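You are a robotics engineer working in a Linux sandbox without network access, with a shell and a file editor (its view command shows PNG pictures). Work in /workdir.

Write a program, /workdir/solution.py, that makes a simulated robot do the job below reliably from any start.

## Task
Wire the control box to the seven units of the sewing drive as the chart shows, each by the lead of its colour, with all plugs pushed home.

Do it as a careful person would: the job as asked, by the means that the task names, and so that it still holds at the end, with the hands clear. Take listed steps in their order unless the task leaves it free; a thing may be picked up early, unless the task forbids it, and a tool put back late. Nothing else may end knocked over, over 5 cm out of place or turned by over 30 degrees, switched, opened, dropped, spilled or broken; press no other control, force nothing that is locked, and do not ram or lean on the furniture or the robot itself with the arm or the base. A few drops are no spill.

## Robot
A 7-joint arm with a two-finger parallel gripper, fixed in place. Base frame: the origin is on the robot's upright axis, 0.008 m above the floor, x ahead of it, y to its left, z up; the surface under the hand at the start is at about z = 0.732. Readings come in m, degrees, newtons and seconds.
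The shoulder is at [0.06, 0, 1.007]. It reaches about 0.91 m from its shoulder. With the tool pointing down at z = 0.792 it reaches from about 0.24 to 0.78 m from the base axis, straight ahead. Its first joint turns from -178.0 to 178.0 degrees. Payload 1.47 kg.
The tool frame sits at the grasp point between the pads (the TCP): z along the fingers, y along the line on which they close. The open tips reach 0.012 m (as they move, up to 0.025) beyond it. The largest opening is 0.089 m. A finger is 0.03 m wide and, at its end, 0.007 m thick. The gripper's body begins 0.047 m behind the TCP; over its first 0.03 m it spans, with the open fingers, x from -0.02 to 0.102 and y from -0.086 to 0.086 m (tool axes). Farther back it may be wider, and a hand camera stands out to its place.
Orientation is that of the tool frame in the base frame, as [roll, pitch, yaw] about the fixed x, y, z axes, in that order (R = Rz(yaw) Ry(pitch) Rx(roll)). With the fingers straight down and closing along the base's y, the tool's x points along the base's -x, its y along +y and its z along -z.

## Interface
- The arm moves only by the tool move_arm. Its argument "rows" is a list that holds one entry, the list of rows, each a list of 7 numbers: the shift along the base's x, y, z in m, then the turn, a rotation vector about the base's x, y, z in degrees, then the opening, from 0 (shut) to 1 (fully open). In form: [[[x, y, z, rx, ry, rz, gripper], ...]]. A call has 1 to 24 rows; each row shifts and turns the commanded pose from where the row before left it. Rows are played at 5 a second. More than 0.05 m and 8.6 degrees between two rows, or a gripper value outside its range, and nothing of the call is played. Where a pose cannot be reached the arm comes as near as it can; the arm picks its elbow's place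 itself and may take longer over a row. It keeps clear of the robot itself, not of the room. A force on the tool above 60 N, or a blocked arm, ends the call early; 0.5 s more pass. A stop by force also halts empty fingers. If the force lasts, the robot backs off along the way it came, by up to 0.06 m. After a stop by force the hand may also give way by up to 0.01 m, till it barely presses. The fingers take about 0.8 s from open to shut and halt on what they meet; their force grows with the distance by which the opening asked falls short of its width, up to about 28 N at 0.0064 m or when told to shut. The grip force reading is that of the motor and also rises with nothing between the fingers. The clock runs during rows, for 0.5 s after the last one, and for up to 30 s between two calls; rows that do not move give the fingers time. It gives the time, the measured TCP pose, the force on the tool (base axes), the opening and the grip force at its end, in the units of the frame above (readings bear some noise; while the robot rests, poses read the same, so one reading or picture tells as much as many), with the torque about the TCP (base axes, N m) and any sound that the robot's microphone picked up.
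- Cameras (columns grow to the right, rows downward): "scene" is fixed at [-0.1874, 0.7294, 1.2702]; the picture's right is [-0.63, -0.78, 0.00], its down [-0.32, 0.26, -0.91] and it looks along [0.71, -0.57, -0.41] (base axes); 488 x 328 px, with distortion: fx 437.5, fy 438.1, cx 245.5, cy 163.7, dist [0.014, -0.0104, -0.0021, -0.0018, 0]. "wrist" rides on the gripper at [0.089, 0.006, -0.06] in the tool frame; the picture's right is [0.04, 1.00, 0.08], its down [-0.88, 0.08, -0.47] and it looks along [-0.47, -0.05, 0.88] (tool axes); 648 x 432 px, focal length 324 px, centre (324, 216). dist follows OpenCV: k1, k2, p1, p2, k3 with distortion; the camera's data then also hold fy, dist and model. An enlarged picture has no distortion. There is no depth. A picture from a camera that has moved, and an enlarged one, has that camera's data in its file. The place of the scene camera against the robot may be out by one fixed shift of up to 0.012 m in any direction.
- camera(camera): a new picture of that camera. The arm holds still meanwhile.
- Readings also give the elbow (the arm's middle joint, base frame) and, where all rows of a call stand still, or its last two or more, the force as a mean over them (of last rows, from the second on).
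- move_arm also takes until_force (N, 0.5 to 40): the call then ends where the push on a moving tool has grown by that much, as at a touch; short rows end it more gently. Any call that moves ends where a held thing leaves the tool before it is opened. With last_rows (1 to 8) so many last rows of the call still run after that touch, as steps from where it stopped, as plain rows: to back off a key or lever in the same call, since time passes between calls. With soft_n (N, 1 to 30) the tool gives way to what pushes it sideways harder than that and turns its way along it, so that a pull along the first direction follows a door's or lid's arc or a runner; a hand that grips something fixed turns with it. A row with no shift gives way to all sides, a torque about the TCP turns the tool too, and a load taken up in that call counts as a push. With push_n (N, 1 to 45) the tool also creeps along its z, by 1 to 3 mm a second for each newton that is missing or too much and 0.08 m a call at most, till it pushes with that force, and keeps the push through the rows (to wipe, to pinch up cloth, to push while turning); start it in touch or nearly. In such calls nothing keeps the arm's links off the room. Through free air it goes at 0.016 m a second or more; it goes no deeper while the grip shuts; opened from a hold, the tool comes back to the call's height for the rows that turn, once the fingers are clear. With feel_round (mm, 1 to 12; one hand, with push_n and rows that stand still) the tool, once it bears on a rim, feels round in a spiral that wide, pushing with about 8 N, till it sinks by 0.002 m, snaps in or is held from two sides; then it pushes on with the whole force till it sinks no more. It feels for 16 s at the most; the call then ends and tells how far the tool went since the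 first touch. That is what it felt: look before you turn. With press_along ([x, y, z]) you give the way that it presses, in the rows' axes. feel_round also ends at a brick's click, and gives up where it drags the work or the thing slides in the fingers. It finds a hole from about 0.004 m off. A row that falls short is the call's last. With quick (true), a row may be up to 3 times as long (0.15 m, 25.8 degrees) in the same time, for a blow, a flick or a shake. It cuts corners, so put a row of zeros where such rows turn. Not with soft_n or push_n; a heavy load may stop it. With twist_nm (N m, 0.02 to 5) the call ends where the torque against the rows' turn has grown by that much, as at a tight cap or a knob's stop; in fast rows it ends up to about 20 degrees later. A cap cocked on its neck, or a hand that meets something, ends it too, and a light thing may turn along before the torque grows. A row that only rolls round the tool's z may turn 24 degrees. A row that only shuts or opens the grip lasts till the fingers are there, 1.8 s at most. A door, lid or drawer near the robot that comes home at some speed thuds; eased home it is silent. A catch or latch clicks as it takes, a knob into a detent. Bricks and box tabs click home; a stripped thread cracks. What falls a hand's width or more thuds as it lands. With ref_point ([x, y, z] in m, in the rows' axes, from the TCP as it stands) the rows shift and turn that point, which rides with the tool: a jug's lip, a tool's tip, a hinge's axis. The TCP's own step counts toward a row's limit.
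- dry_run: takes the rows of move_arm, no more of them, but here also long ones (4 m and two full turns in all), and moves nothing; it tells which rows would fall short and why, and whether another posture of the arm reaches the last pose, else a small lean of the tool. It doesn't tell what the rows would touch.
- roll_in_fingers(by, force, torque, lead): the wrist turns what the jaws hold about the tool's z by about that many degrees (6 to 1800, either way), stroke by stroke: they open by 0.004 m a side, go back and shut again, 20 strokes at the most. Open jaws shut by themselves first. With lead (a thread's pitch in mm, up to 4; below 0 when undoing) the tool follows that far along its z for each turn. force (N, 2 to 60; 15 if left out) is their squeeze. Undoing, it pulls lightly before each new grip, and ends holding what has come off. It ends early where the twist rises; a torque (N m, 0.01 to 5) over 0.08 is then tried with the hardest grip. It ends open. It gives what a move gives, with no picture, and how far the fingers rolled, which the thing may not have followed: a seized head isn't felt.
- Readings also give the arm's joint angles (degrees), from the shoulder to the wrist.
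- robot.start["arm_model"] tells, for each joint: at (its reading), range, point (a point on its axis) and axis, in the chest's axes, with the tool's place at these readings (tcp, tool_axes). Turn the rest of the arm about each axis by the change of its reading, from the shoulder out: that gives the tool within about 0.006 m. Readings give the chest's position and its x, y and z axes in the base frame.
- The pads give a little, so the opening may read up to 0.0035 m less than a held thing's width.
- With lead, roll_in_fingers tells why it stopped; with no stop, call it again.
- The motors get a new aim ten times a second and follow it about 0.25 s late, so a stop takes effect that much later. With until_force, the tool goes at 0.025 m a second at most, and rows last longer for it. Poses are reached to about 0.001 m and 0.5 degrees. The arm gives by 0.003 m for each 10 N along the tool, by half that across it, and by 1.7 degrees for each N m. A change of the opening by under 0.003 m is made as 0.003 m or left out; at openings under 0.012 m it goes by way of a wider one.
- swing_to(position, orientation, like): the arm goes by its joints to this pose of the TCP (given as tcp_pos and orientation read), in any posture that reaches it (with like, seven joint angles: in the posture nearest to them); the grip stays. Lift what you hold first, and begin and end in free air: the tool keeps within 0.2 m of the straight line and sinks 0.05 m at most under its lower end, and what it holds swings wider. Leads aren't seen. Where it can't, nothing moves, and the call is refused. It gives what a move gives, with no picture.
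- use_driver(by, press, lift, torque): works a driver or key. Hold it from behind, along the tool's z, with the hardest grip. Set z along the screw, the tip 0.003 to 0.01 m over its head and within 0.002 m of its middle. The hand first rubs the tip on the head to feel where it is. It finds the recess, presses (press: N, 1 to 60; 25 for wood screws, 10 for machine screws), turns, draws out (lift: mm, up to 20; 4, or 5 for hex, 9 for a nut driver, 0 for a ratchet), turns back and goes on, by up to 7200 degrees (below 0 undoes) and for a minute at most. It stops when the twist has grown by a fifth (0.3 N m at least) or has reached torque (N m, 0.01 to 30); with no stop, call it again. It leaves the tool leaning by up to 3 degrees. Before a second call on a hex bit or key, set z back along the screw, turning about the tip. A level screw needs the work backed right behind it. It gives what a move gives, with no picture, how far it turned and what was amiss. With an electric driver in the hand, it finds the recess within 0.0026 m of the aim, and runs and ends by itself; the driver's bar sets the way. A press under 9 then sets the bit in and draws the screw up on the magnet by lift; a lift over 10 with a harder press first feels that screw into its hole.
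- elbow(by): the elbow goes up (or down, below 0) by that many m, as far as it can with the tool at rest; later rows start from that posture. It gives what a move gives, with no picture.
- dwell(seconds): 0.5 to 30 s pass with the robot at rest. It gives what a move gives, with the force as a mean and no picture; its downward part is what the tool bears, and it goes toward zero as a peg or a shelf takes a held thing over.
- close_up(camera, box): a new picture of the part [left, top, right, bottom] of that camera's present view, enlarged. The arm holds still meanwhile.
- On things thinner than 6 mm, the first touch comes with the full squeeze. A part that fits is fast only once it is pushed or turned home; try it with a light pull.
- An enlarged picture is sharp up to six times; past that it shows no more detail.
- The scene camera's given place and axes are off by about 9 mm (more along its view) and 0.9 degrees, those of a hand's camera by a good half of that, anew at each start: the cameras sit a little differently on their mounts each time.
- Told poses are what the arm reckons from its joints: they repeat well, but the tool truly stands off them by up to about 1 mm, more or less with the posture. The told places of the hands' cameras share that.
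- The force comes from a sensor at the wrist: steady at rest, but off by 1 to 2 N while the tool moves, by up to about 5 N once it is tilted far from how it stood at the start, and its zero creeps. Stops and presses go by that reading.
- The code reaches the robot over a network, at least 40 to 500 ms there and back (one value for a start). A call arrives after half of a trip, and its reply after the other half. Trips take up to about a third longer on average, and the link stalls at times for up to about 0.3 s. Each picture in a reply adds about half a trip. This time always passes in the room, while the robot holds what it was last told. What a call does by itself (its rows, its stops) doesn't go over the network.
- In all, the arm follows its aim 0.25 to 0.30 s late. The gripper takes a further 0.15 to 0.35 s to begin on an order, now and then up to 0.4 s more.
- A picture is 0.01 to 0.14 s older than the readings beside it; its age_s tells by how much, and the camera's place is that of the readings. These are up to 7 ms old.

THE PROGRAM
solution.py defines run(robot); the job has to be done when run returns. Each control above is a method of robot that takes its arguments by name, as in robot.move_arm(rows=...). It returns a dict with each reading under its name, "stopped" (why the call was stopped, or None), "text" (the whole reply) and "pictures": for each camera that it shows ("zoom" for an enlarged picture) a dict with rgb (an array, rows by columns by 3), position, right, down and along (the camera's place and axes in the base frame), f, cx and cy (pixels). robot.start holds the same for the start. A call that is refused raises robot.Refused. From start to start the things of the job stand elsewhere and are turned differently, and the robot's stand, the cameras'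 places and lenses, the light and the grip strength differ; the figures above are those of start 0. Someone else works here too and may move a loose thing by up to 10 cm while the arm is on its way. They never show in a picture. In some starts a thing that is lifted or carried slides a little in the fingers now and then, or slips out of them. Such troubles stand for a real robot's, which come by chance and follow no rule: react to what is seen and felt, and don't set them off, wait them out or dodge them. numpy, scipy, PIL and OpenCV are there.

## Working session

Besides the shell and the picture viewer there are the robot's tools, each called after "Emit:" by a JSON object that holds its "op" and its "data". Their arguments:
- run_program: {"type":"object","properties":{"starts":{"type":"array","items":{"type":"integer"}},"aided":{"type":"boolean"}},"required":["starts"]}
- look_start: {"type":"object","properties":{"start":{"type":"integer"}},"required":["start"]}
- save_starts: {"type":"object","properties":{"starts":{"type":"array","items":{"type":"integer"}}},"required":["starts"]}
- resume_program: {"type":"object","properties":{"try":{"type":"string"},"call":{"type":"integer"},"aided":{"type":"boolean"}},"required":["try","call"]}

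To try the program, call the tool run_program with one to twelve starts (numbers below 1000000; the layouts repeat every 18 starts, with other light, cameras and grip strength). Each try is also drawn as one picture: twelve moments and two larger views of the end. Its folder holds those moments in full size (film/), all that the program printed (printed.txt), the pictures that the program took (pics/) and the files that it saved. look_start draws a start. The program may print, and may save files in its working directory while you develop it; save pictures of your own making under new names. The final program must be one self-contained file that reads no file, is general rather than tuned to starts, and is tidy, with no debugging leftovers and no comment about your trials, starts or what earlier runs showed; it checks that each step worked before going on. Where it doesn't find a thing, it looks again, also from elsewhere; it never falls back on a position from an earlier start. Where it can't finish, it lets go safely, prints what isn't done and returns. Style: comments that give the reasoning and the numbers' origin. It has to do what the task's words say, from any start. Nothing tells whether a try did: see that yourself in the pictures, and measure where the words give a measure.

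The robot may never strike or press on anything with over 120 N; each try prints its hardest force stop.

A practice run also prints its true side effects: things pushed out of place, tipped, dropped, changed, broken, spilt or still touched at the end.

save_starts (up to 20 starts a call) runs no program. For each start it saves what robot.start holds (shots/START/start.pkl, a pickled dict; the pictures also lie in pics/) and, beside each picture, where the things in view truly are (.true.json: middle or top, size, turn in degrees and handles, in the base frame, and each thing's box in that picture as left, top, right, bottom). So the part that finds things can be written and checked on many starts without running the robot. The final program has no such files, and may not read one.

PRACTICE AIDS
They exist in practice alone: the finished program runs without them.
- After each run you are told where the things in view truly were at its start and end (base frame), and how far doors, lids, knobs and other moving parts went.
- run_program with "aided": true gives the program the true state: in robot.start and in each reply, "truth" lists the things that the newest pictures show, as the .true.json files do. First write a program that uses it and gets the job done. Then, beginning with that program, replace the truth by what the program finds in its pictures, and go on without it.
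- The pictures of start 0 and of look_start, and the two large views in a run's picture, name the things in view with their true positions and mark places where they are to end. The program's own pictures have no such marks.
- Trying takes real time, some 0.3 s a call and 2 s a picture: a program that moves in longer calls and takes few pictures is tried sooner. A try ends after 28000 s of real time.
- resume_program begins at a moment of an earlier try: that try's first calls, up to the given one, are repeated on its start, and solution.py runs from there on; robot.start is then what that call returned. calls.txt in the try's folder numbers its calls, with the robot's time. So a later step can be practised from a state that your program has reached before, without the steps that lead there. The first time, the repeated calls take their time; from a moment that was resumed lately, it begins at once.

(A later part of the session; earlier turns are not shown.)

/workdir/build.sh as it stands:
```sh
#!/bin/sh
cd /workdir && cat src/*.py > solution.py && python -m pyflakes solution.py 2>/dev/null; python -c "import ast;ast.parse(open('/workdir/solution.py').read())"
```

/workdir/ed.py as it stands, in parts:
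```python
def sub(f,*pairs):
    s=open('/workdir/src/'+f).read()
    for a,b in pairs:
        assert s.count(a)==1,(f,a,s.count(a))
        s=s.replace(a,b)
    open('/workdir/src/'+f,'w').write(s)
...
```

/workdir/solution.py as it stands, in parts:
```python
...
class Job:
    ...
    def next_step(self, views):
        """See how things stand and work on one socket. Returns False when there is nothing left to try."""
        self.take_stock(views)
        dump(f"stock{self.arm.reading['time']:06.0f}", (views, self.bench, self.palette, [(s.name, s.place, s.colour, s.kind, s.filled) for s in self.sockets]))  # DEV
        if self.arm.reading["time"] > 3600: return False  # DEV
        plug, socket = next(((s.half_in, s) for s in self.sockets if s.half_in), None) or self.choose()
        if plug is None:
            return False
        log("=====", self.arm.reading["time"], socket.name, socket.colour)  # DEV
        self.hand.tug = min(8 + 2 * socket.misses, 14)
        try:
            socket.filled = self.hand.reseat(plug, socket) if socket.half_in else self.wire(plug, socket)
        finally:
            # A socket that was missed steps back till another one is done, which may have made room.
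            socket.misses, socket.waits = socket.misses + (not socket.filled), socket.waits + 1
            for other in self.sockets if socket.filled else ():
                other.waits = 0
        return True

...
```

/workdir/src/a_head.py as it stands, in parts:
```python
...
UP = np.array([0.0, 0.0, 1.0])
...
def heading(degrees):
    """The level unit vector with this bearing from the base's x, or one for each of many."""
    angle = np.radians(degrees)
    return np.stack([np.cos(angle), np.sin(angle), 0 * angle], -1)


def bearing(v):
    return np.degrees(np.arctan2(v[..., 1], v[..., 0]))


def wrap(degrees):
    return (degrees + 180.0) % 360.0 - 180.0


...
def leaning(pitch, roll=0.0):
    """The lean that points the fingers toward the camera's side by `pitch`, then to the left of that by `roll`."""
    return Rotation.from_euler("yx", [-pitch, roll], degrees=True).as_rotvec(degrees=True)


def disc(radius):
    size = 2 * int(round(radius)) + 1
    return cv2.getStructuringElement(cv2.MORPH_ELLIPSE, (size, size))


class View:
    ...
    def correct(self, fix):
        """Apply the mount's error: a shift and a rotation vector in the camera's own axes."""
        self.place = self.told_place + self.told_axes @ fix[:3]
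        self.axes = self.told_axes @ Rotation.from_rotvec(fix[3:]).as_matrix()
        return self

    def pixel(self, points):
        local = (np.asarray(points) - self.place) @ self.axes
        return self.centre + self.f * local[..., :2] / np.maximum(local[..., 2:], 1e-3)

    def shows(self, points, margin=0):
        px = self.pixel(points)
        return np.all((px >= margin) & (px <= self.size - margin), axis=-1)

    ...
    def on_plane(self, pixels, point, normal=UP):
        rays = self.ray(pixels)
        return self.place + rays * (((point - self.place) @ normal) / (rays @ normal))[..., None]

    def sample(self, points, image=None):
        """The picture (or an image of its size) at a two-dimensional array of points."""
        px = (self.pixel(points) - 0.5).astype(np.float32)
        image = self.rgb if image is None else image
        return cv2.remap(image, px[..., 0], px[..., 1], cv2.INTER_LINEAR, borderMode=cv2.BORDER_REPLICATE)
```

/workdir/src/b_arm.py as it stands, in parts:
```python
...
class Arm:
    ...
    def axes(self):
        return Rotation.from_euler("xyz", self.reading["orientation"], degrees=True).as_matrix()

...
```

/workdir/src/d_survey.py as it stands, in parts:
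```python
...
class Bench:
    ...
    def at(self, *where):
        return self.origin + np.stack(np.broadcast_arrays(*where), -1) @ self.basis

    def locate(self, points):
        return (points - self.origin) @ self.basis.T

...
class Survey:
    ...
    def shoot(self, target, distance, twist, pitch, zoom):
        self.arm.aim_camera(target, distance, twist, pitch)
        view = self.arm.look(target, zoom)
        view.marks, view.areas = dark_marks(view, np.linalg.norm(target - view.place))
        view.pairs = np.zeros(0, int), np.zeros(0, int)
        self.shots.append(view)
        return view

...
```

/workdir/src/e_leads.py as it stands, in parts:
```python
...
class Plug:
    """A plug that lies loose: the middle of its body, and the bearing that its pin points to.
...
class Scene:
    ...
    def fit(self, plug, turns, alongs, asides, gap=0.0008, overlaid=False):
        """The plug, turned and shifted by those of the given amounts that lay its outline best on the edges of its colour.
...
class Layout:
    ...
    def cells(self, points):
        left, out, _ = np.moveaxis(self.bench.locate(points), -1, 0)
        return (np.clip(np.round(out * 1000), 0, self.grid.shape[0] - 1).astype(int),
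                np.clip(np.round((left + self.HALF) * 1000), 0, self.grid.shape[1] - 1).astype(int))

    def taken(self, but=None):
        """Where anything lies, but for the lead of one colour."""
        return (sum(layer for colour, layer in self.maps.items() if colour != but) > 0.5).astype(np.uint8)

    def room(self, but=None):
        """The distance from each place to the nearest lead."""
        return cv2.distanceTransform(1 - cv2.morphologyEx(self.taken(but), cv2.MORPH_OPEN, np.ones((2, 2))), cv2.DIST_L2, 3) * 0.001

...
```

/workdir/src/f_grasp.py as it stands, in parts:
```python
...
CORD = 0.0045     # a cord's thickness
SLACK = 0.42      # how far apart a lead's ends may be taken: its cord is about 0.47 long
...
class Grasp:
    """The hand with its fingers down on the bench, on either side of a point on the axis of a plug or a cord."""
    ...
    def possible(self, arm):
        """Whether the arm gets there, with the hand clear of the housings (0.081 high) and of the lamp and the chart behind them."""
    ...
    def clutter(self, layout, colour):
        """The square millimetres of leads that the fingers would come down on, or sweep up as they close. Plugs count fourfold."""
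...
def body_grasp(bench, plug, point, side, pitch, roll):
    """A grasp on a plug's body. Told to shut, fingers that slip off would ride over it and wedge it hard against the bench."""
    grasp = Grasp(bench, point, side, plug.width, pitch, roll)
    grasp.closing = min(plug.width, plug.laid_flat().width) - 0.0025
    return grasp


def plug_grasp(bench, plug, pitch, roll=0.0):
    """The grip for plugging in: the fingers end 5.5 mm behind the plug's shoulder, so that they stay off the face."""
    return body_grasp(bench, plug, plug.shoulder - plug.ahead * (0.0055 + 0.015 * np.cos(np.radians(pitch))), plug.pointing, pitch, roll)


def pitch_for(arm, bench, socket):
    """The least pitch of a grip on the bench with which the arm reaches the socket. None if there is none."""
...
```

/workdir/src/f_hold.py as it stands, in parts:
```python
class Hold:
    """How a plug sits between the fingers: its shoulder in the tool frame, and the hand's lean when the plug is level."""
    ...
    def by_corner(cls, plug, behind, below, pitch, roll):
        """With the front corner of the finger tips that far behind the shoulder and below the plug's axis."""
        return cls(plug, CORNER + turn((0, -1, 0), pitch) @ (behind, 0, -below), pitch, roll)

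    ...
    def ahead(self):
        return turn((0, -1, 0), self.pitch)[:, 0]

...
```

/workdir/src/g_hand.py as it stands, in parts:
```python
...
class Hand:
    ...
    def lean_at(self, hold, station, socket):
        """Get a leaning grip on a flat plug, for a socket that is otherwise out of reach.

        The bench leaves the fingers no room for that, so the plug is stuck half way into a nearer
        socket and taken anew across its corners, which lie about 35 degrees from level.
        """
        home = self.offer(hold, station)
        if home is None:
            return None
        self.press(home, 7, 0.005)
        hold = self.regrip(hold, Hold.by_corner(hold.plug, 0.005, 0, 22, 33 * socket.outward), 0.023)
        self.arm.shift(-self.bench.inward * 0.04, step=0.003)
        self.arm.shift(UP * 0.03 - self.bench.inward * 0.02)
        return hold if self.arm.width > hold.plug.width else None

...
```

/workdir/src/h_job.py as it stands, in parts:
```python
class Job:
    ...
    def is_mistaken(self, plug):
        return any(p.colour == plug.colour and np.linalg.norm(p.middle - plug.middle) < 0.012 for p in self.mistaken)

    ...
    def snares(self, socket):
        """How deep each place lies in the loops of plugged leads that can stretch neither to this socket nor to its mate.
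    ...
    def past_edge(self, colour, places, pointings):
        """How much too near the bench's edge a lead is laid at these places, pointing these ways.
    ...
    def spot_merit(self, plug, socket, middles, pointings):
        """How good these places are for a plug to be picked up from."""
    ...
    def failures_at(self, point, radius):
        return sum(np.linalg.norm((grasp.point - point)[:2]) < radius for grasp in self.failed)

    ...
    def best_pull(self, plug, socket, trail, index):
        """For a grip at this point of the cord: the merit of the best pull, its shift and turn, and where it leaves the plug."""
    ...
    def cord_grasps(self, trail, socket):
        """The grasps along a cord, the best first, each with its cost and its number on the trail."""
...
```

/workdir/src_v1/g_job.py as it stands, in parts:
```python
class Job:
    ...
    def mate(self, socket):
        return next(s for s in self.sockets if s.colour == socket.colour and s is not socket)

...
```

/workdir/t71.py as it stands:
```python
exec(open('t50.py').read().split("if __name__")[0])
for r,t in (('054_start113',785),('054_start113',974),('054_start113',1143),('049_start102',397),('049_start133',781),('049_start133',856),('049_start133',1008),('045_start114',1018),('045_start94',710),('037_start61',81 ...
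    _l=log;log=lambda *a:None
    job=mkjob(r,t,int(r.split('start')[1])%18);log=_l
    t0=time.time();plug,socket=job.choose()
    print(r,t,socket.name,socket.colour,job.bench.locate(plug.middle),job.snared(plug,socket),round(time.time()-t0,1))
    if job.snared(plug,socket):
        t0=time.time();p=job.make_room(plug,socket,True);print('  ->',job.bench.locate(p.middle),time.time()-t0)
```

```bash
cd /workdir && cat > /tmp/lines.txt <<'EOF'
@b_arm.py:150
position=self.aim.tolist(),
orientation=Rotation.from_matrix(self.aim_axes).as_euler("xyz", degrees=True).tolist(),
@c_marks.py:70
bars = [i for i in range(1, count)
        if 70 < stats[i, 2] < 170 and 6 < stats[i, 3] < 26 and stats[i, 4] > 0.6 * stats[i, 2] * stats[i, 3]]
@d_survey.py:87
stands = (0.36, 160, 45), (0.24, 160, 48), (0.3, 145, 40), (0.27, 165, 52), (0.38, 140, 50), (0.32, 165, 38)
for distance, twist, pitch in stands:
@d_survey.py:97
self.landmarks = np.vstack([view.on_plane(view.marks[row], self.bench.at(0, 0, up))
                            for row, up in zip(rows, (0.043, 0.067, 0.081))])
@d_survey.py:108
target = top + heading(bearing(top) + self.way * twist) * abs(twist) * 4e-4
view = self.shoot(target, distance, self.way * twist, None, 1.05)
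@d_survey.py:134
misses = view.correct(x[:6]).pixel(seen) - marks
parts.append(misses / view.f * np.linalg.norm(seen - view.place, axis=1)[:, None])
@d_survey.py:142
ties = np.concatenate([x[:6] / 0.01, (points - self.landmarks).ravel() / 0.03])
return np.concatenate([np.vstack(parts).ravel() / 2e-4, line / 3e-4, ties])
@d_survey.py:155
pixel_area = (np.linalg.norm(place - view.place) / view.f) ** 2 * (ray @ view.axes[:, 2]) ** 3
return view.areas[index] * pixel_area / abs(ray @ self.bench.inward)
@d_survey.py:208
aside, up = np.meshgrid(np.arange(-0.032, 0.032, 0.0005), np.arange(0.034, 0.009, -0.0005))
grid = place - aside[..., None] * self.bench.left + up[..., None] * UP
@d_survey.py:259
for name, place in zip((f"port {port + 1}", f"the unit for port {port + 1}"), self.landmarks[[port, other]]):
@e_leads.py:6
PINS = {"flat": (0.0126, 0.0114, 0.0072, 0.0103, 0.003),
        "jack": (0.0131, 0.0033, 0.0033, 0.002, 0.002),
        "barrel": (0.0087, 0.0052, 0.0052, 0.0031, 0.0031)}
@e_leads.py:41
samples = np.concatenate([view.sample(face, np.dstack([t.real, t.imag]))[view.shows(face, 2)]
                          for view, t in zip(views, tints)])
@e_leads.py:82
fingers = cv2.morphologyEx((scaled.max(2) < 0.36).astype(np.float32), cv2.MORPH_OPEN, disc(0.004 * self.scale))
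self.hidden = cv2.dilate(fingers, disc(2))
@e_leads.py:86
small, weight = (cv2.resize(image, None, fx=500 / self.scale, fy=500 / self.scale, interpolation=cv2.INTER_AREA)
                 for image in (light * bare, bare))
@e_leads.py:110
sleeve = (0.003, 0.0034), (0.007, 0.0028), (0.012, 0.0023)
outline += [(-1, 0, -back, y * half, 0, y) for back, half in sleeve for y in (-1, 1)]
@e_leads.py:117
+ (y + way * gap * normal_y)[..., None] * across[:, None], image)
<24>for way, image in ((-1, within), (1, own)))
@e_leads.py:122
spines = middles[:, None] + np.linspace(-0.01, 0.01, 5)[:, None] * ahead[:, None]
scores -= self.view.sample(spines, self.vivid).mean(1)
@e_leads.py:151
alongs, asides = np.linspace(-0.009, 0.009, 7), np.linspace(-0.002, 0.002, 5)
plug = self.fit(plug, np.arange(0, 360, 10), alongs, asides, 0.0016)
@e_leads.py:154
either_way = np.concatenate([6 * steps, 180 + 6 * steps])
plug = self.fit(plug, either_way, np.linspace(-0.007, 0.007, 15), 0.001 * steps, 0.001)
@e_leads.py:172
left, out = np.arange(-self.HALF, self.HALF, 0.001), np.arange(0.0, bench.depth + 0.01, 0.001)
self.grid = bench.at(left[None], out[:, None], 0.003)
@e_leads.py:178
in_sight = view.shows(self.grid, 3) & (view.sample(self.grid, scene.hidden) < 0.5)
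detail = in_sight / np.linalg.norm(self.grid - view.place, axis=2)
@e_leads.py:207
bare = 1 - cv2.morphologyEx(self.taken(but), cv2.MORPH_OPEN, np.ones((2, 2)))
return cv2.distanceTransform(bare, cv2.DIST_L2, 3) * 0.001
@e_leads.py:238
own, other = (cv2.GaussianBlur(layer.astype(np.float32), (0, 0), 1.2)
              for layer in (self.maps[plug.colour], self.taken(plug.colour)))
@e_leads.py:257
return [(best[k], bearing(best[max(k - 2, 0)] - best[k + 2]), own[self.cells(best[k])] > 0.4)
        for k in range(1, len(best) - 2)]
@f_grasp.py:14
profile = np.array([(0.015, half + 0.007, 0), (0.015, half + 0.014, 0.012), (0.015, half + 0.014, 0.048),
@f_grasp.py:15
(0.008, 0.046, 0.06), (0.008, 0.06, 0.067), (0.008, 0.06, 0.072),
(0.028, 0.042, 0.072), (0.028, 0.042, 0.15), (0.05, 0.05, 0.2), (0.05, 0.05, 0.3)])
@f_grasp.py:38
"""Whether the arm gets there, with the hand clear of the housings (0.081 high), the lamp and the chart."""
@f_grasp.py:50
"""The square millimetres of leads that the fingers would land on, or sweep up as they close. Plugs count fourfold."""
@f_grasp.py:72
point = plug.shoulder - plug.ahead * (0.0055 + 0.015 * np.cos(np.radians(pitch)))
return body_grasp(bench, plug, point, plug.pointing, pitch, roll)
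@f_grasp.py:87
pairs = [(pitch, roll) for pitch in pitches for roll in range(-most_roll, most_roll + 1, 4)]
return sorted(pairs, key=lambda pair: abs(pair[0]) + 2 * abs(pair[1]))
@f_hold.py:11
"""After a grasp that has left the TCP at this place and the fingers this far open. They centre the plug."""
@f_hold.py:35
# Past 30 degrees a finger would meet a plug in the next port, past 38 a knuckle one in the next unit,
# and past 44 the camera would meet the housing.
@f_hold.py:83
one, other = (cv2.remap(picture, (strokes.mean(2) + way * normals).astype(np.float32), None, cv2.INTER_LINEAR)
              for way in (-1, 1))
@f_hold.py:85
# The lower rim of an end face that is seen edge on would count the upper one twice. Small tilts are likelier.
@f_hold.py:93
ranges = [np.arange(-n, n + 1) * step for step, n in zip(steps, counts)]
poses = pose + np.stack(np.meshgrid(*ranges), -1).reshape(-1, 5)
@g_hand.py:18
"""Lower the fingers round a thing to `aim` over the bench. Returns whether they got below `leeway`, and so closed."""
@g_hand.py:63
"""If a flat plug stands further on its corner than the hand can roll at the socket, lean into it. Returns the grasp."""
@g_hand.py:67
raised = plug.at(plug.middle + UP * 0.002, plug.pointing)
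leant = plug_grasp(self.bench, raised, grasp.pitch, np.clip(-hold.roll, -24, 24))
@g_hand.py:156
lean = leaning(max(22, pitch_for(arm, self.bench, socket) or 37))   # so the gripper and the camera pass the housing
@g_hand.py:274
"""For a plug that slides in the fingers: close them behind its body and push there. Returns whether it stood firm."""
@g_hand.py:315
"""Put the plug just gripped into the socket, by way of a station if need be. Returns whether it snapped home."""
@g_hand.py:331
hold = Hold.by_corner(plug, 0.0055, 0.008, pitch, 0.0) if pitch else Hold.for_reach(plug, socket)
@h_job.py:29
body = other.place - self.bench.inward * 0.016
seen_at = scene.view.on_plane(scene.view.pixel(body), self.bench.at(0, 0, 0.006))
@h_job.py:39
middle = socket.place - self.bench.inward * 0.014 * self.bench.size
home = Plug(socket.colour, socket.kind, self.bench.size).at(middle, self.bench.facing)
@h_job.py:47
alongs, asides = np.arange(-0.012, 0.0031, 0.0005), np.linspace(-0.002, 0.002, 9)
fits = [scene.fit(home, (-2, 0, 2), alongs, asides, overlaid=True) for scene in scenes]
@h_job.py:52
# The white cord across its front makes it seem to stand out, so it is trusted further after each new push.
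@h_job.py:76
distinct = all(np.linalg.norm(plug.middle - p.middle) > 0.02 for p in kept)
if plug.score > 0.55 and distinct and not self.is_mistaken(plug):
@h_job.py:112
merit = np.minimum(self.layout.room(), 0.035) - 0.02 * np.abs(left) - 0.05 * np.abs(out - 0.14)
merit -= np.abs(out - 0.18) > 0.1   # well away from the faces and from the edge
@h_job.py:136
and sum(np.linalg.norm(ends - end.place, axis=1) for end in (s, s.mate)).min() > SLACK * self.bench.size]
@h_job.py:169
cost = nearest + 0.1 * self.bench.locate(plug.middle)[1] - 0.1 * socket.mate.filled
cost += 0.1 * socket.waits + 0.01 * socket.misses
@h_job.py:173
cost += bool(pitch_for(self.arm, self.bench, socket)) - bool(pitch_for(self.arm, self.bench, socket.mate))
@h_job.py:183
Its stiff cord runs on straight for about 0.08 and sweeps other leads before it. A wholly loose one would fall.
@h_job.py:200
merit -= self.past_edge(plug.colour, middles, pointings)
merit -= 0.5 * np.maximum(0, self.snares(socket)[self.layout.cells(spine)].max(1) + 0.02)
@h_job.py:230
cost = clutter + 2500 * abs(along) + 3 * abs(grasp.roll) + 250 * self.failures_at(grasp.point, 0.005)
options.append((cost, clutter, grasp))
@h_job.py:240
merit = self.spot_merit(plug, socket, plug.middle + shifts, plug.pointing + turn_by)
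merit -= 0.06 * np.hypot(ahead, aside) + 0.1 * np.maximum(0, -ahead)
@h_job.py:243
twist = wrap(grasp.side - bearing(grasp.place)) + turn_by + bearing(grasp.place) - bearing(grasp.place + shifts)
merit -= np.abs(twist) > 165
@h_job.py:267
merit = self.spot_merit(plug, socket, chains[:, -1], pointings) - 0.05 * lengths
merit -= 0.3 * (np.linalg.norm(chains[:, -1] - plug.middle, axis=1) < 0.03)
@h_job.py:269
spine = [plug.middle + plug.ahead * along for along in np.arange(0.025, -0.021, -0.005)]
line = np.array(spine + [point for point, _, _ in trail[:index]])
@h_job.py:277
shove = -shifts @ heading(trail[min(index + 10, len(trail) - 1)][1])
merit -= (0.05 if socket.mate.filled else 0.2) * np.maximum(0, shove)
@h_job.py:290
grasps = (Grasp(self.bench, point, way + back, CORD + 0.003, 0, roll)
          for _, roll in attitudes((0,), 12) for back in (0, 180))
@h_job.py:302
pulls = [(*self.best_pull(plug, socket, trail, index), cost, grasp)
         for cost, index, grasp in self.cord_grasps(trail, socket)[:8]]
@h_job.py:313
"""Fetch up a plug that hangs over the edge from its mate's socket. Returns where to look for it; None if it doesn't hang.
@h_job.py:315
The cord is raised into a steep gable, which draws the plug on to the bench. Laid over to one side,
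it is too bowed to push the plug off again.
@h_job.py:366
first = Grasp(self.bench, sleeve, side, 0.009, 0, -24 * sign)
last = Grasp(self.bench, sleeve, side, 0.006, 0, 53 * sign)
@h_job.py:367
clear = first.clutter(self.layout, plug.colour) < 60 + 20 * socket.misses
if clear and first.possible(self.arm) and last.possible(self.arm):
EOF
python3 - <<'EOF'
import re,collections
E=collections.defaultdict(dict)
for blk in ('\n'+open('/tmp/lines.txt').read().rstrip('\n')).split('\n@')[1:]:
    h,*ls=blk.split('\n');f,n=h.split(':');E[f][int(n)]=ls
for f,d in E.items():
    L=open('/workdir/src/'+f).read().split('\n')
    for n in sorted(d,reverse=True):
        ind=re.match(' *',L[n-1]).group()
        L[n-1:n]=[' '*24+l[4:] if l.startswith('<24>') else ind+l for l in d[n]]
    open('/workdir/src/'+f,'w').write('\n'.join(L))
EOF
grep -n "def by_corner" -B2 -A12 src/f_hold.py; grep -n "33 \* socket" src/*.py; for f in src/[a-h]*.py; do awk -v f=${f#src/} 'length($0)>130 && !/# DEV/ {print f":"NR":"$0}' $f; done
```

```text
16-
17-    @classmethod
18:    def by_corner(cls, plug, behind, below, pitch, roll):
19-        """With the front corner of the finger tips that far behind the shoulder and below the plug's axis."""
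20-        return cls(plug, CORNER + turn((0, -1, 0), pitch) @ (behind, 0, -below), pitch, roll)
21-
22-    @property
23-    def ahead(self):
24-        return turn((0, -1, 0), self.pitch)[:, 0]
25-
26-    @property
27-    def overhang(self):
28-        """How far the shoulder is ahead of the fingers."""
29-        return (self.shoulder - CORNER) @ self.ahead
30-
src/g_hand.py:269:        hold = self.regrip(hold, Hold.by_corner(hold.plug, 0.005, 0, 22, 33 * socket.outward), 0.023)
```

```bash
cd /workdir && cat > /tmp/e.py <<'EOF'
from ed import *
sub('f_hold.py',('''    @property
    def ahead(self):''','''    @classmethod
    def for_reach(cls, plug, socket):
        """A flat plug held across its corners, which lie about 35 degrees from level, so the hand leans toward the socket."""
        return cls.by_corner(plug, 0.005, 0, 22, 33 * socket.outward)

    @property
    def ahead(self):'''))
sub('g_hand.py',('Hold.by_corner(hold.plug, 0.005, 0, 22, 33 * socket.outward)','Hold.for_reach(hold.plug, socket)'),
('''so the plug is stuck half way into a nearer
        socket and taken anew across its corners, which lie about 35 degrees from level.
''','''so the plug is stuck half way into a nearer socket and taken anew.
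'''))
EOF
python3 -c "import sys;sys.path.insert(0,'.');exec(open('/tmp/e.py').read())"; python3 t71.py | head -12; python3 t63.py | grep -v "^  ->" | head; ./build.sh; sed -i 's/self.arm.reading\["time"\] > 3600/self.arm.reading["time"] > 140/' solution.py; grep -n '> 140' solution.py
```

```text
054_start113 785 port 6 orange [0.2607 0.1448 0.006 ] True 0.7
by cord [0.174, 0.1439, 0.0022] [-0.1611, 0.0803, 0.0] [0.0908, 0.1862, 0.006] -21.9877 0.0497 0.0407
  -> [0.0908 0.1862 0.006 ] 0.28114771842956543
054_start113 974 the unit for port 7 purple [-0.2693  0.1677  0.006 ] False 0.7
054_start113 1143 the unit for port 7 purple [-0.27    0.1729  0.006 ] False 0.5
049_start102 397 the unit for port 7 purple [-0.3591  0.2194  0.006 ] False 1.1
049_start133 781 port 1 blue [-0.071   0.1827  0.006 ] True 0.7
by cord [0.0716, 0.1552, 0.0022] [0.1708, -0.0568, 0.0] [0.1039, 0.1431, 0.006] 0.0 0.0716 0.0072
  -> [0.1039 0.1431 0.006 ] 0.391521692276001
049_start133 856 port 1 blue [0.0037 0.1284 0.006 ] True 0.7
by cord [0.1304, 0.1964, 0.0022] [0.167, -0.11, 0.0] [0.1718, 0.1588, 0.006] -37.6795 0.0513 0.024
  -> [0.1718 0.1588 0.006 ] 0.40370845794677734
049_start91 1373 the unit for port 3 yellow [0.156 0.332 0.003] False
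by haul [0.1299, 0.2937, 0.0022] [0.1068, 0.2341, 0.0017] [-0.0668, 0.2142, 0.0015] 0.1933
049_start150 1722 the unit for port 7 purple [-0.124  0.332  0.003] False
by haul [-0.1299, 0.2874, 0.0022] [-0.1234, 0.2341, 0.0018] [0.0589, 0.1648, 0.0012] 0.2159
049_start150 2118 the unit for port 7 purple [-0.142  0.266  0.003] False
by haul [-0.1303, 0.2222, 0.0022] [-0.1323, 0.2341, 0.0024] [0.1084, 0.1551, 0.0015] 0.2804
049_start102 397 the unit for port 7 purple [-0.3591  0.2194  0.006 ] False
by cord [-0.3197, 0.1971, 0.0022] [-0.0258, -0.0542, 0.0] [-0.3405, 0.187, 0.006] -56.9385 0.0308 0.0012
049_start133 781 port 1 blue [-0.071   0.1827  0.006 ] True
by cord [0.0716, 0.1552, 0.0022] [0.1708, -0.0568, 0.0] [0.1039, 0.1431, 0.006] 0.0 0.0716 0.0072
1997:        if self.arm.reading["time"] > 140: return False  # DEV
```

Emit:
{"op": "run_program", "data": {"starts": [120], "aided": true}}

```text
start 120: the program ran to its end; ended at 187 s after 123 calls; force stops 0; side effects: none; picture: runs/055_start120/film.png
truly, at the start (base frame, m): blue lead middle [0.198, 0.525, 0.74]; blue plug middle [0.022, 0.712, 0.743], turned 43.0 degrees; blue plug middle [0.371, 0.335, 0.743], turned -137.0 degrees; green lead middle [0.351, 0.554, 0.74]; green plug middle [0.192, 0.73, 0.743], turned 26.0 degrees; green plug middle [0.489, 0.359, 0.743], turned 168.0 degrees; yellow lead middle [0.184, 0.428, 0.74]; yellow plug middle [-0.011, 0.579, 0.743], turned 58.0 degrees; yellow plug middle [0.351, 0.263, 0.743], turned -84.0 degrees; red lead middle [0.283, 0.467, 0.74]; red plug middle [0.09, 0.588, 0.743], turned 95.0 degrees; red plug middle [0.454, 0.289, 0.743], turned -122.0 degrees; white lead middle [0.24, 0.3, 0.74]; white plug middle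 [0.077, 0.492, 0.743], turned 27.0 degrees; white plug middle [0.397, 0.105, 0.743], turned -159.0 degrees; orange lead middle [0.294, 0.498, 0.74]
truly, at the end (base frame, m): blue lead middle [0.198, 0.525, 0.74]; blue plug middle [0.022, 0.712, 0.743], turned 43.0 degrees; blue plug middle [0.371, 0.335, 0.743], turned -137.0 degrees; green lead middle [0.311, 0.572, 0.763]; green plug middle [0.314, 0.659, 0.779], turned -50.0 degrees; green plug middle [0.391, 0.569, 0.779], turned -50.0 degrees; yellow lead middle [0.184, 0.428, 0.74]; yellow plug middle [-0.011, 0.579, 0.743], turned 58.0 degrees; yellow plug middle [0.351, 0.263, 0.743], turned -84.0 degrees; red lead middle [0.283, 0.467, 0.74]; red plug middle [0.09, 0.588, 0.743], turned 95.0 degrees; red plug middle [0.454, 0.289, 0.743], turned -122.0 degrees; white lead middle [0.24, 0.3, 0.74]; white plug middle [0.077, 0.492, 0.743], turned 27.0 degrees; white plug middle [0.397, 0.105, 0.743], turned -159.0 degrees; orange lead middle [0.294, 0.498, 0.74]
Not done: the blue lead is not in port 1.
Not done: the blue lead is not in the unit for port 1.
Not done: the yellow lead is not in port 3.
Not done: the yellow lead is not in the unit for port 3.
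Not done: the red lead is not in port 4.
Not done: the red lead is not in the unit for port 4.
Not done: the white lead is not in port 5.
Not done: the white lead is not in the unit for port 5.
Not done: the orange lead is not in port 6.
Not done: the orange lead is not in the unit for port 6.
Not done: the purple lead is not in port 7.
Not done: the purple lead is not in the unit for port 7.
```

```bash
cd /workdir && ./build.sh && cp src/*.py src_v12/
```

```text
(no output)
```

Emit:
{"op": "run_program", "data": {"starts": [110,116,118,137,121,122,124,125,131,149,186,169]}}

```text
start 110: the program ran to its end; ended at 1486 s after 844 calls; force stops 0; side effects: none; picture: runs/056_start110/film.png
truly, at the start (base frame, m): blue lead middle [0.514, 0.141, 0.751]; blue plug middle [0.477, 0.379, 0.754], turned 38.0 degrees; blue plug middle [0.509, -0.108, 0.754], turned 166.0 degrees; green lead middle [0.603, -0.072, 0.753]; green plug middle [0.657, 0.17, 0.754], turned -34.0 degrees; green plug middle [0.545, -0.311, 0.754], turned 142.0 degrees; yellow lead middle [0.427, 0.058, 0.751]; yellow plug middle [0.455, 0.313, 0.754], turned -10.0 degrees; yellow plug middle [0.365, -0.19, 0.754], turned 156.0 degrees; red lead middle [0.501, -0.115, 0.751]; red plug middle [0.475, 0.121, 0.754], turned 26.0 degrees; red plug middle [0.464, -0.351, 0.754], turned -152.0 degrees; white lead middle [0.38, 0.002, 0.751]; white plug middle [0.432, 0.246, 0.754], turned -5.0 degrees; white plug middle [0.342, -0.243, 0.754], turned -169.0 degrees; orange lead middle [0.578, -0.002, 0.751]
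truly, at the end (base frame, m): blue lead middle [0.557, 0.262, 0.765]; blue plug middle [0.686, 0.384, 0.791], turned -95.0 degrees; blue plug middle [0.662, 0.113, 0.791], turned -96.0 degrees; green lead middle [0.556, 0.126, 0.771]; green plug middle [0.669, 0.195, 0.791], turned -95.0 degrees; green plug middle [0.659, 0.079, 0.791], turned -95.0 degrees; yellow lead middle [0.543, 0.175, 0.768]; yellow plug middle [0.677, 0.279, 0.791], turned -95.0 degrees; yellow plug middle [0.656, 0.045, 0.791], turned -95.0 degrees; red lead middle [0.522, -0.105, 0.767]; red plug middle [0.651, 0.011, 0.791], turned -95.0 degrees; red plug middle [0.627, -0.253, 0.791], turned -95.0 degrees; white lead middle [0.527, -0.163, 0.77]; white plug middle [0.648, -0.023, 0.791], turned -95.0 degrees; white plug middle [0.62, -0.328, 0.791], turned -96.0 degrees; orange lead middle [0.534, -0.071, 0.767]

start 116: the program ran to its end; ended at 1450 s after 921 calls; force stops 0; side effects: none; picture: runs/056_start116/film.png
truly, at the start (base frame, m): blue lead middle [0.247, 0.475, 0.747]; blue plug middle [0.103, 0.661, 0.748], turned 76.0 degrees; blue plug middle [0.354, 0.254, 0.748], turned -159.0 degrees; green lead middle [0.313, 0.516, 0.746]; green plug middle [0.147, 0.695, 0.748], turned 80.0 degrees; green plug middle [0.476, 0.333, 0.748], turned -113.0 degrees; yellow lead middle [0.149, 0.365, 0.746]; yellow plug middle [-0.041, 0.538, 0.748], turned 46.0 degrees; yellow plug middle [0.331, 0.184, 0.748], turned -132.0 degrees; red lead middle [0.435, 0.421, 0.745]; red plug middle [0.259, 0.606, 0.748], turned 43.0 degrees; red plug middle [0.607, 0.232, 0.748], turned -137.0 degrees; white lead middle [0.242, 0.275, 0.745]; white plug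 middle [0.056, 0.427, 0.748], turned 25.0 degrees; white plug middle [0.422, 0.116, 0.748], turned -154.0 degrees; orange lead middle [0.297, 0.454, 0.745]
truly, at the end (base frame, m): blue lead middle [0.141, 0.584, 0.761]; blue plug middle [0.103, 0.764, 0.784], turned -41.0 degrees; blue plug middle [0.311, 0.586, 0.784], turned -41.0 degrees; green lead middle [0.232, 0.514, 0.762]; green plug middle [0.248, 0.641, 0.784], turned -41.0 degrees; green plug middle [0.337, 0.564, 0.785], turned -39.0 degrees; yellow lead middle [0.19, 0.527, 0.763]; yellow plug middle [0.183, 0.696, 0.784], turned -41.0 degrees; yellow plug middle [0.362, 0.542, 0.784], turned -41.0 degrees; red lead middle [0.405, 0.427, 0.776]; red plug middle [0.386, 0.519, 0.784], turned -41.0 degrees; red plug middle [0.587, 0.346, 0.784], turned -42.0 degrees; white lead middle [0.457, 0.312, 0.767]; white plug middle [0.412, 0.497, 0.785], turned -41.0 degrees; white plug middle [0.645, 0.297, 0.784], turned -41.0 degrees; orange lead middle [0.441, 0.316, 0.762]

start 118: the program ran to its end; ended at 1364 s after 859 calls; force stops 0; side effects: none; picture: runs/056_start118/film.png
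truly, at the start (base frame, m): blue lead middle [0.325, 0.506, 0.747]; blue plug middle [0.124, 0.645, 0.747], turned 36.0 degrees; blue plug middle [0.503, 0.366, 0.747], turned -169.0 degrees; green lead middle [0.536, 0.362, 0.745]; green plug middle [0.384, 0.572, 0.748], turned 31.0 degrees; green plug middle [0.696, 0.159, 0.747], turned -141.0 degrees; yellow lead middle [0.273, 0.353, 0.744]; yellow plug middle [0.074, 0.519, 0.747], turned 46.0 degrees; yellow plug middle [0.454, 0.172, 0.747], turned -153.0 degrees; red lead middle [0.448, 0.362, 0.745]; red plug middle [0.303, 0.574, 0.747], turned 37.0 degrees; red plug middle [0.595, 0.153, 0.747], turned -144.0 degrees; white lead middle [0.346, 0.234, 0.744]; white plug middle [0.145, 0.384, 0.747], turned 46.0 degrees; white plug middle [0.511, 0.051, 0.747], turned -152.0 degrees; orange lead middle [0.475, 0.418, 0.745]
truly, at the end (base frame, m): blue lead middle [0.251, 0.541, 0.764]; blue plug middle [0.248, 0.725, 0.786], turned -48.0 degrees; blue plug middle [0.427, 0.525, 0.786], turned -48.0 degrees; green lead middle [0.392, 0.426, 0.762]; green plug middle [0.375, 0.584, 0.786], turned 133.0 degrees; green plug middle [0.451, 0.499, 0.786], turned 131.0 degrees; yellow lead middle [0.311, 0.47, 0.763]; yellow plug middle [0.318, 0.647, 0.786], turned -47.0 degrees; yellow plug middle [0.475, 0.473, 0.786], turned -48.0 degrees; red lead middle [0.489, 0.311, 0.76]; red plug middle [0.497, 0.445, 0.786], turned -49.0 degrees; red plug middle [0.675, 0.248, 0.786], turned -48.0 degrees; white lead middle [0.553, 0.225, 0.763]; white plug middle [0.521, 0.418, 0.786], turned -48.0 degrees; white plug middle [0.725, 0.192, 0.786], turned -48.0 degrees; orange lead middle [0.484, 0.326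, 0.761]

start 137: the program ran to its end; ended at 1401 s after 932 calls; force stops 0; side effects: none; picture: runs/056_start137/film.png
truly, at the start (base frame, m): blue lead middle [0.207, 0.506, 0.754]; blue plug middle [0.031, 0.656, 0.755], turned 16.0 degrees; blue plug middle [0.438, 0.425, 0.755], turned -123.0 degrees; green lead middle [0.313, 0.439, 0.754]; green plug middle [0.111, 0.593, 0.755], turned 45.0 degrees; green plug middle [0.479, 0.265, 0.755], turned 179.0 degrees; yellow lead middle [0.121, 0.358, 0.753]; yellow plug middle [-0.081, 0.471, 0.755], turned 95.0 degrees; yellow plug middle [0.288, 0.175, 0.755], turned -115.0 degrees; red lead middle [0.305, 0.434, 0.754]; red plug middle [0.166, 0.642, 0.755], turned 56.0 degrees; red plug middle [0.448, 0.224, 0.755], turned -156.0 degrees; white lead middle [0.245, 0.256, 0.752]; white plug middle [0.036, 0.402, 0.755], turned 55.0 degrees; white plug middle [0.452, 0.107, 0.755], turned -125.0 degrees; orange lead middle [0.23, 0.481, 0.753]
truly, at the end (base frame, m): blue lead middle [0.086, 0.595, 0.767]; blue plug middle [0.025, 0.773, 0.791], turned -41.0 degrees; blue plug middle [0.235, 0.594, 0.792], turned -40.0 degrees; green lead middle [0.188, 0.496, 0.768]; green plug middle [0.17, 0.65, 0.791], turned -40.0 degrees; green plug middle [0.26, 0.573, 0.791], turned -40.0 degrees; yellow lead middle [0.109, 0.542, 0.769]; yellow plug middle [0.106, 0.705, 0.791], turned -41.0 degrees; yellow plug middle [0.286, 0.551, 0.791], turned -40.0 degrees; red lead middle [0.345, 0.362, 0.764]; red plug middle [0.31, 0.528, 0.791], turned -40.0 degrees; red plug middle [0.512, 0.356, 0.791], turned -41.0 degrees; white lead middle [0.377, 0.328, 0.772]; white plug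 middle [0.335, 0.506, 0.791], turned -41.0 degrees; white plug middle [0.569, 0.308, 0.791], turned -41.0 degrees; orange lead middle [0.317, 0.353, 0.766]

start 121: the program ran to its end; ended at 1885 s after 1036 calls; force stops 0; side effects: none; picture: runs/056_start121/film.png
truly, at the start (base frame, m): blue lead middle [0.213, 0.512, 0.749]; blue plug middle [0.09, 0.724, 0.752], turned 5.0 degrees; blue plug middle [0.403, 0.345, 0.752], turned -116.0 degrees; green lead middle [0.385, 0.49, 0.749]; green plug middle [0.249, 0.7, 0.752], turned 40.0 degrees; green plug middle [0.565, 0.355, 0.752], turned -81.0 degrees; yellow lead middle [0.212, 0.409, 0.75]; yellow plug middle [0.031, 0.584, 0.752], turned 39.0 degrees; yellow plug middle [0.335, 0.19, 0.752], turned -161.0 degrees; red lead middle [0.403, 0.4, 0.749]; red plug middle [0.262, 0.612, 0.752], turned 33.0 degrees; red plug middle [0.551, 0.198, 0.752], turned -125.0 degrees; white lead middle [0.308, 0.28, 0.749]; white plug middle [0.115, 0.442, 0.752], turned 66.0 degrees; white plug middle [0.472, 0.088, 0.752], turned -129.0 degrees; orange lead middle [0.282, 0.547, 0.75]
truly, at the end (base frame, m): blue lead middle [0.165, 0.612, 0.764]; blue plug middle [0.153, 0.791, 0.789], turned -46.0 degrees; blue plug middle [0.345, 0.599, 0.789], turned -45.0 degrees; green lead middle [0.301, 0.501, 0.767]; green plug middle [0.288, 0.657, 0.789], turned -44.0 degrees; green plug middle [0.37, 0.575, 0.789], turned -44.0 degrees; yellow lead middle [0.224, 0.545, 0.767]; yellow plug middle [0.228, 0.717, 0.789], turned -45.0 degrees; yellow plug middle [0.394, 0.551, 0.789], turned -46.0 degrees; red lead middle [0.424, 0.36, 0.763]; red plug middle [0.417, 0.525,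 0.789], turned -45.0 degrees; red plug middle [0.604, 0.338, 0.789], turned -45.0 degrees; white lead middle [0.468, 0.319, 0.769]; white plug middle [0.441, 0.501, 0.79], turned -45.0 degrees; white plug middle [0.658, 0.284, 0.789], turned -44.0 degrees; orange lead middle [0.408, 0.359, 0.763]

start 122: the program ran to its end; ended at 1694 s after 1031 calls; force stops 0; side effects: none; picture: runs/056_start122/film.png
truly, at the start (base frame, m): blue lead middle [0.268, 0.339, 0.741]; blue plug middle [0.044, 0.461, 0.745], turned 55.0 degrees; blue plug middle [0.464, 0.182, 0.745], turned -140.0 degrees; green lead middle [0.513, 0.346, 0.742]; green plug middle [0.316, 0.505, 0.744], turned 65.0 degrees; green plug middle [0.683, 0.156, 0.744], turned -146.0 degrees; yellow lead middle [0.205, 0.301, 0.742]; yellow plug middle [0.003, 0.462, 0.744], turned 54.0 degrees; yellow plug middle [0.409, 0.144, 0.744], turned -124.0 degrees; red lead middle [0.542, 0.266, 0.742]; red plug middle [0.349, 0.423, 0.745], turned 66.0 degrees; red plug middle [0.708, 0.08, 0.744], turned -160.0 degrees; white lead middle [0.231, 0.201, 0.741]; white plug middle [0.072, 0.382, 0.745], turned 2.0 degrees; white plug middle [0.419, 0.032, 0.745], turned -135.0 degrees; orange lead middle [0.325, 0.433, 0.741]
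truly, at the end (base frame, m): blue lead middle [0.206, 0.478, 0.758]; blue plug middle [0.194, 0.655, 0.782], turned -44.0 degrees; blue plug middle [0.389, 0.467, 0.782], turned -44.0 degrees; green lead middle [0.365, 0.38, 0.761]; green plug middle [0.331, 0.523, 0.782], turned -43.0 degrees; green plug middle [0.415, 0.443, 0.782], turned -43.0 degrees; yellow lead middle [0.271, 0.409, 0.759]; yellow plug middle [0.27, 0.582, 0.782], turned -44.0 degrees; yellow plug middle [0.44, 0.419, 0.782], turned -44.0 degrees; red lead middle [0.486, 0.224, 0.753]; red plug middle [0.463, 0.394, 0.782], turned -44.0 degrees; red plug middle [0.654, 0.21, 0.782], turned -43.0 degrees; white lead middle [0.525, 0.18, 0.758]; white plug middle [0.488, 0.37, 0.782], turned -44.0 degrees; white plug middle [0.708, 0.158, 0.782], turned -44.0 degrees; orange lead middle [0.499, 0.212, 0.757]

start 124: the program ran to its end; ended at 1703 s after 1042 calls; force stops 0; side effects: none; picture: runs/056_start124/film.png
truly, at the start (base frame, m): blue lead middle [0.516, 0.163, 0.752]; blue plug middle [0.557, 0.417, 0.755], turned -9.0 degrees; blue plug middle [0.465, -0.089, 0.755], turned 169.0 degrees; green lead middle [0.545, -0.027, 0.752]; green plug middle [0.585, 0.225, 0.755], turned -14.0 degrees; green plug middle [0.578, -0.267, 0.755], turned -142.0 degrees; yellow lead middle [0.505, 0.15, 0.753]; yellow plug middle [0.598, 0.387, 0.755], turned -7.0 degrees; yellow plug middle [0.399, -0.084, 0.755], turned 147.0 degrees; red lead middle [0.542, -0.091, 0.754]; red plug middle [0.552, 0.158, 0.755], turned -8.0 degrees; red plug middle [0.447, -0.311, 0.755], turned 136.0 degrees; white lead middle [0.366, -0.141, 0.752]; white plug middle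 [0.393, 0.1, 0.755], turned -29.0 degrees; white plug middle [0.421, -0.387, 0.755], turned -171.0 degrees; orange lead middle [0.603, 0.1, 0.752]
truly, at the end (base frame, m): blue lead middle [0.57, 0.265, 0.772]; blue plug middle [0.692, 0.372, 0.792], turned 85.0 degrees; blue plug middle [0.668, 0.101, 0.792], turned 85.0 degrees; green lead middle [0.56, 0.093, 0.765]; green plug middle [0.675, 0.183, 0.792], turned -95.0 degrees; green plug middle [0.665, 0.066, 0.792], turned -95.0 degrees; yellow lead middle [0.553, 0.173, 0.768]; yellow plug middle [0.683, 0.267, 0.792], turned -95.0 degrees; yellow plug middle [0.662, 0.033, 0.792], turned -95.0 degrees; red lead middle [0.536, -0.133, 0.767]; red plug middle [0.657, -0.001, 0.791], turned -94.0 degrees; red plug middle [0.634, -0.265, 0.792], turned -94.0 degrees; white lead middle [0.533, -0.171, 0.772]; white plug middle [0.654, -0.035, 0.792], turned -95.0 degrees; white plug middle [0.627, -0.34, 0.792], turned -95.0 degrees; orange lead middle [0.539, -0.104, 0.786]

start 125: the program ran to its end; ended at 1383 s after 931 calls; force stops 0; side effects: none; picture: runs/056_start125/film.png
truly, at the start (base frame, m): blue lead middle [0.393, -0.187, 0.735]; blue plug middle [0.57, 0.0, 0.738], turned -45.0 degrees; blue plug middle [0.207, -0.364, 0.74], turned 131.0 degrees; green lead middle [0.436, -0.289, 0.736]; green plug middle [0.631, -0.142, 0.738], turned -68.0 degrees; green plug middle [0.315, -0.502, 0.738], turned 127.0 degrees; yellow lead middle [0.337, -0.152, 0.735]; yellow plug middle [0.497, 0.049, 0.738], turned -38.0 degrees; yellow plug middle [0.151, -0.327, 0.738], turned 131.0 degrees; red lead middle [0.301, -0.329, 0.735]; red plug middle [0.467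, -0.134, 0.738], turned -41.0 degrees; red plug middle [0.133, -0.523, 0.738], turned 139.0 degrees; white lead middle [0.259, -0.198, 0.736]; white plug middle [0.392, 0.016, 0.738], turned -34.0 degrees; white plug middle [0.099, -0.392, 0.738], turned 124.0 degrees; orange lead middle [0.512, -0.165, 0.735]
truly, at the end (base frame, m): blue lead middle [0.557, -0.044, 0.752]; blue plug middle [0.734, -0.013, 0.775], turned -128.0 degrees; blue plug middle [0.564, -0.224, 0.775], turned -129.0 degrees; green lead middle [0.462, -0.17, 0.751]; green plug middle [0.616, -0.161, 0.775], turned -129.0 degrees; green plug middle [0.543, -0.251, 0.775], turned -129.0 degrees; yellow lead middle [0.5, -0.106, 0.752]; yellow plug middle [0.669, -0.095, 0.775], turned -129.0 degrees; yellow plug middle [0.521, -0.278, 0.775], turned -129.0 degrees; red lead middle [0.325, -0.331, 0.752]; red plug middle [0.498, -0.304, 0.775], turned -129.0 degrees; red plug middle [0.331, -0.51, 0.775], turned -129.0 degrees; white lead middle [0.295, -0.383, 0.755]; white plug middle [0.476, -0.331, 0.775], turned -129.0 degrees; white plug middle [0.284, -0.568, 0.775], turned -130.0 degrees; orange lead middle [0.358, -0.303, 0.751]

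start 131: the program ran to its end; ended at 3851 s after 2115 calls; force stops 0; side effects: none; picture: runs/056_start131/film.png
truly, at the start (base frame, m): blue lead middle [0.427, 0.23, 0.739]; blue plug middle [0.524, 0.461, 0.741], turned -30.0 degrees; blue plug middle [0.394, -0.019, 0.741], turned 175.0 degrees; green lead middle [0.527, 0.123, 0.739]; green plug middle [0.514, 0.366, 0.741], turned 10.0 degrees; green plug middle [0.567, -0.124, 0.741], turned -168.0 degrees; yellow lead middle [0.374, 0.284, 0.738]; yellow plug middle [0.36, 0.027, 0.741], turned 177.0 degrees; red lead middle [0.548, 0.006, 0.738]; red plug middle [0.588, 0.255, 0.741], turned -9.0 degrees; red plug middle [0.545, -0.243, 0.741], turned -160.0 degrees; white lead middle [0.297, 0.056, 0.738]; white plug middle [0.302, 0.297, 0.741], turned -23.0 degrees; white plug middle [0.335, -0.193, 0.741], turned -165.0 degrees; orange lead middle [0.476, 0.261, 0.738]; orange plug middle [0.528, 0.013, 0.741], turned -171.0 degrees
truly, at the end (base frame, m): blue lead middle [0.537, 0.313, 0.752]; blue plug middle [0.588, 0.237, 0.777], turned -91.0 degrees; green lead middle [0.523, 0.208, 0.751]; green plug middle [0.595, 0.321, 0.777], turned -93.0 degrees; green plug middle [0.588, 0.204, 0.777], turned -93.0 degrees; yellow lead middle [0.475, 0.291, 0.754]; yellow plug middle [0.6, 0.406, 0.777], turned -93.0 degrees; yellow plug middle [0.586, 0.17, 0.778], turned -93.0 degrees; red lead middle [0.522, 0.043, 0.759]; red plug middle [0.581, 0.136, 0.777], turned -92.0 degrees; red plug middle [0.566, -0.128, 0.777], turned -94.0 degrees; white lead middle [0.405, -0.032, 0.746]; white plug middle [0.31, 0.2, 0.741], turned 16.0 degrees; white plug middle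 [0.561, -0.203, 0.778], turned -93.0 degrees; orange lead middle [0.516, 0.094, 0.746]; orange plug middle [0.577, 0.068, 0.778], turned -92.0 degrees
Not done: the white lead is not in port 5.
Not done: the purple lead is not in port 7.

start 149: the program ran to its end; ended at 1786 s after 1176 calls; force stops 0; side effects: none; picture: runs/056_start149/film.png
truly, at the start (base frame, m): blue lead middle [0.426, 0.23, 0.739]; blue plug middle [0.522, 0.46, 0.741], turned -29.0 degrees; blue plug middle [0.395, -0.02, 0.741], turned 177.0 degrees; green lead middle [0.527, 0.122, 0.739]; green plug middle [0.514, 0.365, 0.741], turned 10.0 degrees; green plug middle [0.566, -0.124, 0.741], turned -168.0 degrees; yellow lead middle [0.374, 0.284, 0.738]; yellow plug middle [0.384, 0.542, 0.741], turned -3.0 degrees; yellow plug middle [0.361, 0.027, 0.741], turned 177.0 degrees; red lead middle [0.548, 0.006, 0.738]; red plug middle [0.589, 0.255, 0.741], turned -9.0 degrees; white lead middle [0.299, 0.058, 0.738]; white plug middle [0.301, 0.302, 0.741], turned -19.0 degrees; orange lead middle [0.475, 0.261, 0.738]; orange plug middle [0.475, 0.505, 0.741], turned -22.0 degrees; orange plug middle [0.528, 0.013, 0.741], turned -170.0 degrees
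truly, at the end (base frame, m): blue lead middle [0.482, 0.386, 0.754]; blue plug middle [0.606, 0.511, 0.777], turned -94.0 degrees; blue plug middle [0.59, 0.238, 0.778], turned -94.0 degrees; green lead middle [0.497, 0.223, 0.757]; green plug middle [0.595, 0.321, 0.777], turned -94.0 degrees; green plug middle [0.588, 0.204, 0.777], turned 88.0 degrees; yellow lead middle [0.47, 0.298, 0.755]; yellow plug middle [0.6, 0.406, 0.777], turned -93.0 degrees; yellow plug middle [0.586, 0.17, 0.778], turned -93.0 degrees; red lead middle [0.468, 0.035, 0.75]; red plug middle [0.582, 0.137, 0.777], turned -94.0 degrees; red plug middle [0.566, -0.128, 0.777], turned -94.0 degrees; white lead middle [0.464, -0.036, 0.755]; white plug middle [0.58, 0.103, 0.778], turned -94.0 degrees; white plug middle [0.562, -0.203, 0.778], turned -94.0 degrees; orange lead middle [0.492, 0.096, 0.756]

start 186: the program ran to its end; ended at 1527 s after 965 calls; force stops 0; side effects: none; picture: runs/056_start186/film.png
truly, at the start (base frame, m): blue lead middle [0.408, 0.382, 0.743]; blue plug middle [0.299, 0.61, 0.746], turned 24.0 degrees; blue plug middle [0.584, 0.212, 0.746], turned -111.0 degrees; green lead middle [0.488, 0.389, 0.743]; green plug middle [0.353, 0.601, 0.746], turned 16.0 degrees; green plug middle [0.653, 0.193, 0.746], turned -144.0 degrees; yellow lead middle [0.29, 0.377, 0.745]; yellow plug middle [0.131, 0.579, 0.746], turned 44.0 degrees; yellow plug middle [0.433, 0.164, 0.747], turned -152.0 degrees; red lead middle [0.399, 0.306, 0.744]; red plug middle [0.234, 0.485, 0.746], turned 8.0 degrees; red plug middle [0.613, 0.173, 0.746], turned -112.0 degrees; white lead middle [0.451, 0.191, 0.745]; white plug middle [0.236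, 0.323, 0.746], turned 56.0 degrees; white plug middle [0.674, 0.085, 0.746], turned -98.0 degrees; orange lead middle [0.375, 0.414, 0.745]
truly, at the end (base frame, m): blue lead middle [0.326, 0.506, 0.758]; blue plug middle [0.306, 0.7, 0.783], turned -50.0 degrees; blue plug middle [0.478, 0.487, 0.783], turned -50.0 degrees; green lead middle [0.351, 0.436, 0.758]; green plug middle [0.425, 0.553, 0.782], turned -51.0 degrees; green plug middle [0.499, 0.461, 0.782], turned -52.0 degrees; yellow lead middle [0.37, 0.433, 0.763]; yellow plug middle [0.372, 0.618, 0.783], turned -50.0 degrees; yellow plug middle [0.52, 0.435, 0.783], turned -51.0 degrees; red lead middle [0.553, 0.222, 0.76]; red plug middle [0.54, 0.408, 0.782], turned -52.0 degrees; red plug middle [0.707, 0.201, 0.782], turned -49.0 degrees; white lead middle [0.577, 0.196, 0.757]; white plug middle [0.561, 0.381, 0.782], turned -51.0 degrees; white plug middle [0.754, 0.143, 0.782], turned -52.0 degrees; orange lead middle [0.548, 0.205, 0.761]

start 169: the program ran to its end; ended at 2415 s after 1356 calls; force stops 0; side effects: none; picture: runs/056_start169/film.png
truly, at the start (base frame, m): blue lead middle [0.497, 0.201, 0.741]; blue plug middle [0.488, 0.453, 0.745], turned -2.0 degrees; blue plug middle [0.491, -0.05, 0.744], turned -168.0 degrees; green lead middle [0.582, 0.18, 0.741]; green plug middle [0.538, 0.435, 0.744], turned 9.0 degrees; green plug middle [0.62, -0.075, 0.744], turned -171.0 degrees; yellow lead middle [0.392, 0.239, 0.741]; yellow plug middle [0.353, 0.484, 0.744], turned -10.0 degrees; yellow plug middle [0.406, -0.013, 0.744], turned 167.0 degrees; red lead middle [0.536, 0.078, 0.741]; red plug middle [0.568, 0.331, 0.744],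 turned 1.0 degrees; red plug middle [0.497, -0.175, 0.744], turned 172.0 degrees; white lead middle [0.301, 0.068, 0.732]; white plug middle [0.345, 0.278, 0.745], turned -72.0 degrees; white plug middle [0.378, -0.167, 0.744], turned -158.0 degrees; orange lead middle [0.516, 0.311, 0.742]
truly, at the end (base frame, m): blue lead middle [0.55, 0.442, 0.777]; blue plug middle [0.591, 0.556, 0.782], turned 94.0 degrees; blue plug middle [0.607, 0.286, 0.782], turned -88.0 degrees; green lead middle [0.571, 0.247, 0.759]; green plug middle [0.604, 0.366, 0.782], turned -86.0 degrees; green plug middle [0.611, 0.251, 0.782], turned -86.0 degrees; yellow lead middle [0.484, 0.322, 0.758]; yellow plug middle [0.598, 0.451, 0.782], turned -86.0 degrees; yellow plug middle [0.613, 0.216, 0.782], turned -86.0 degrees; red lead middle [0.511, 0.049, 0.758]; red plug middle [0.613, 0.182, 0.782], turned -87.0 degrees; red plug middle [0.629, -0.083, 0.782], turned 89.0 degrees; white lead middle [0.515, -0.022, 0.761]; white plug middle [0.615, 0.147, 0.782], turned -86.0 degrees; white plug middle [0.634, -0.158, 0.782], turned -87.0 degrees; orange lead middle [0.5, 0.063, 0.756]
```

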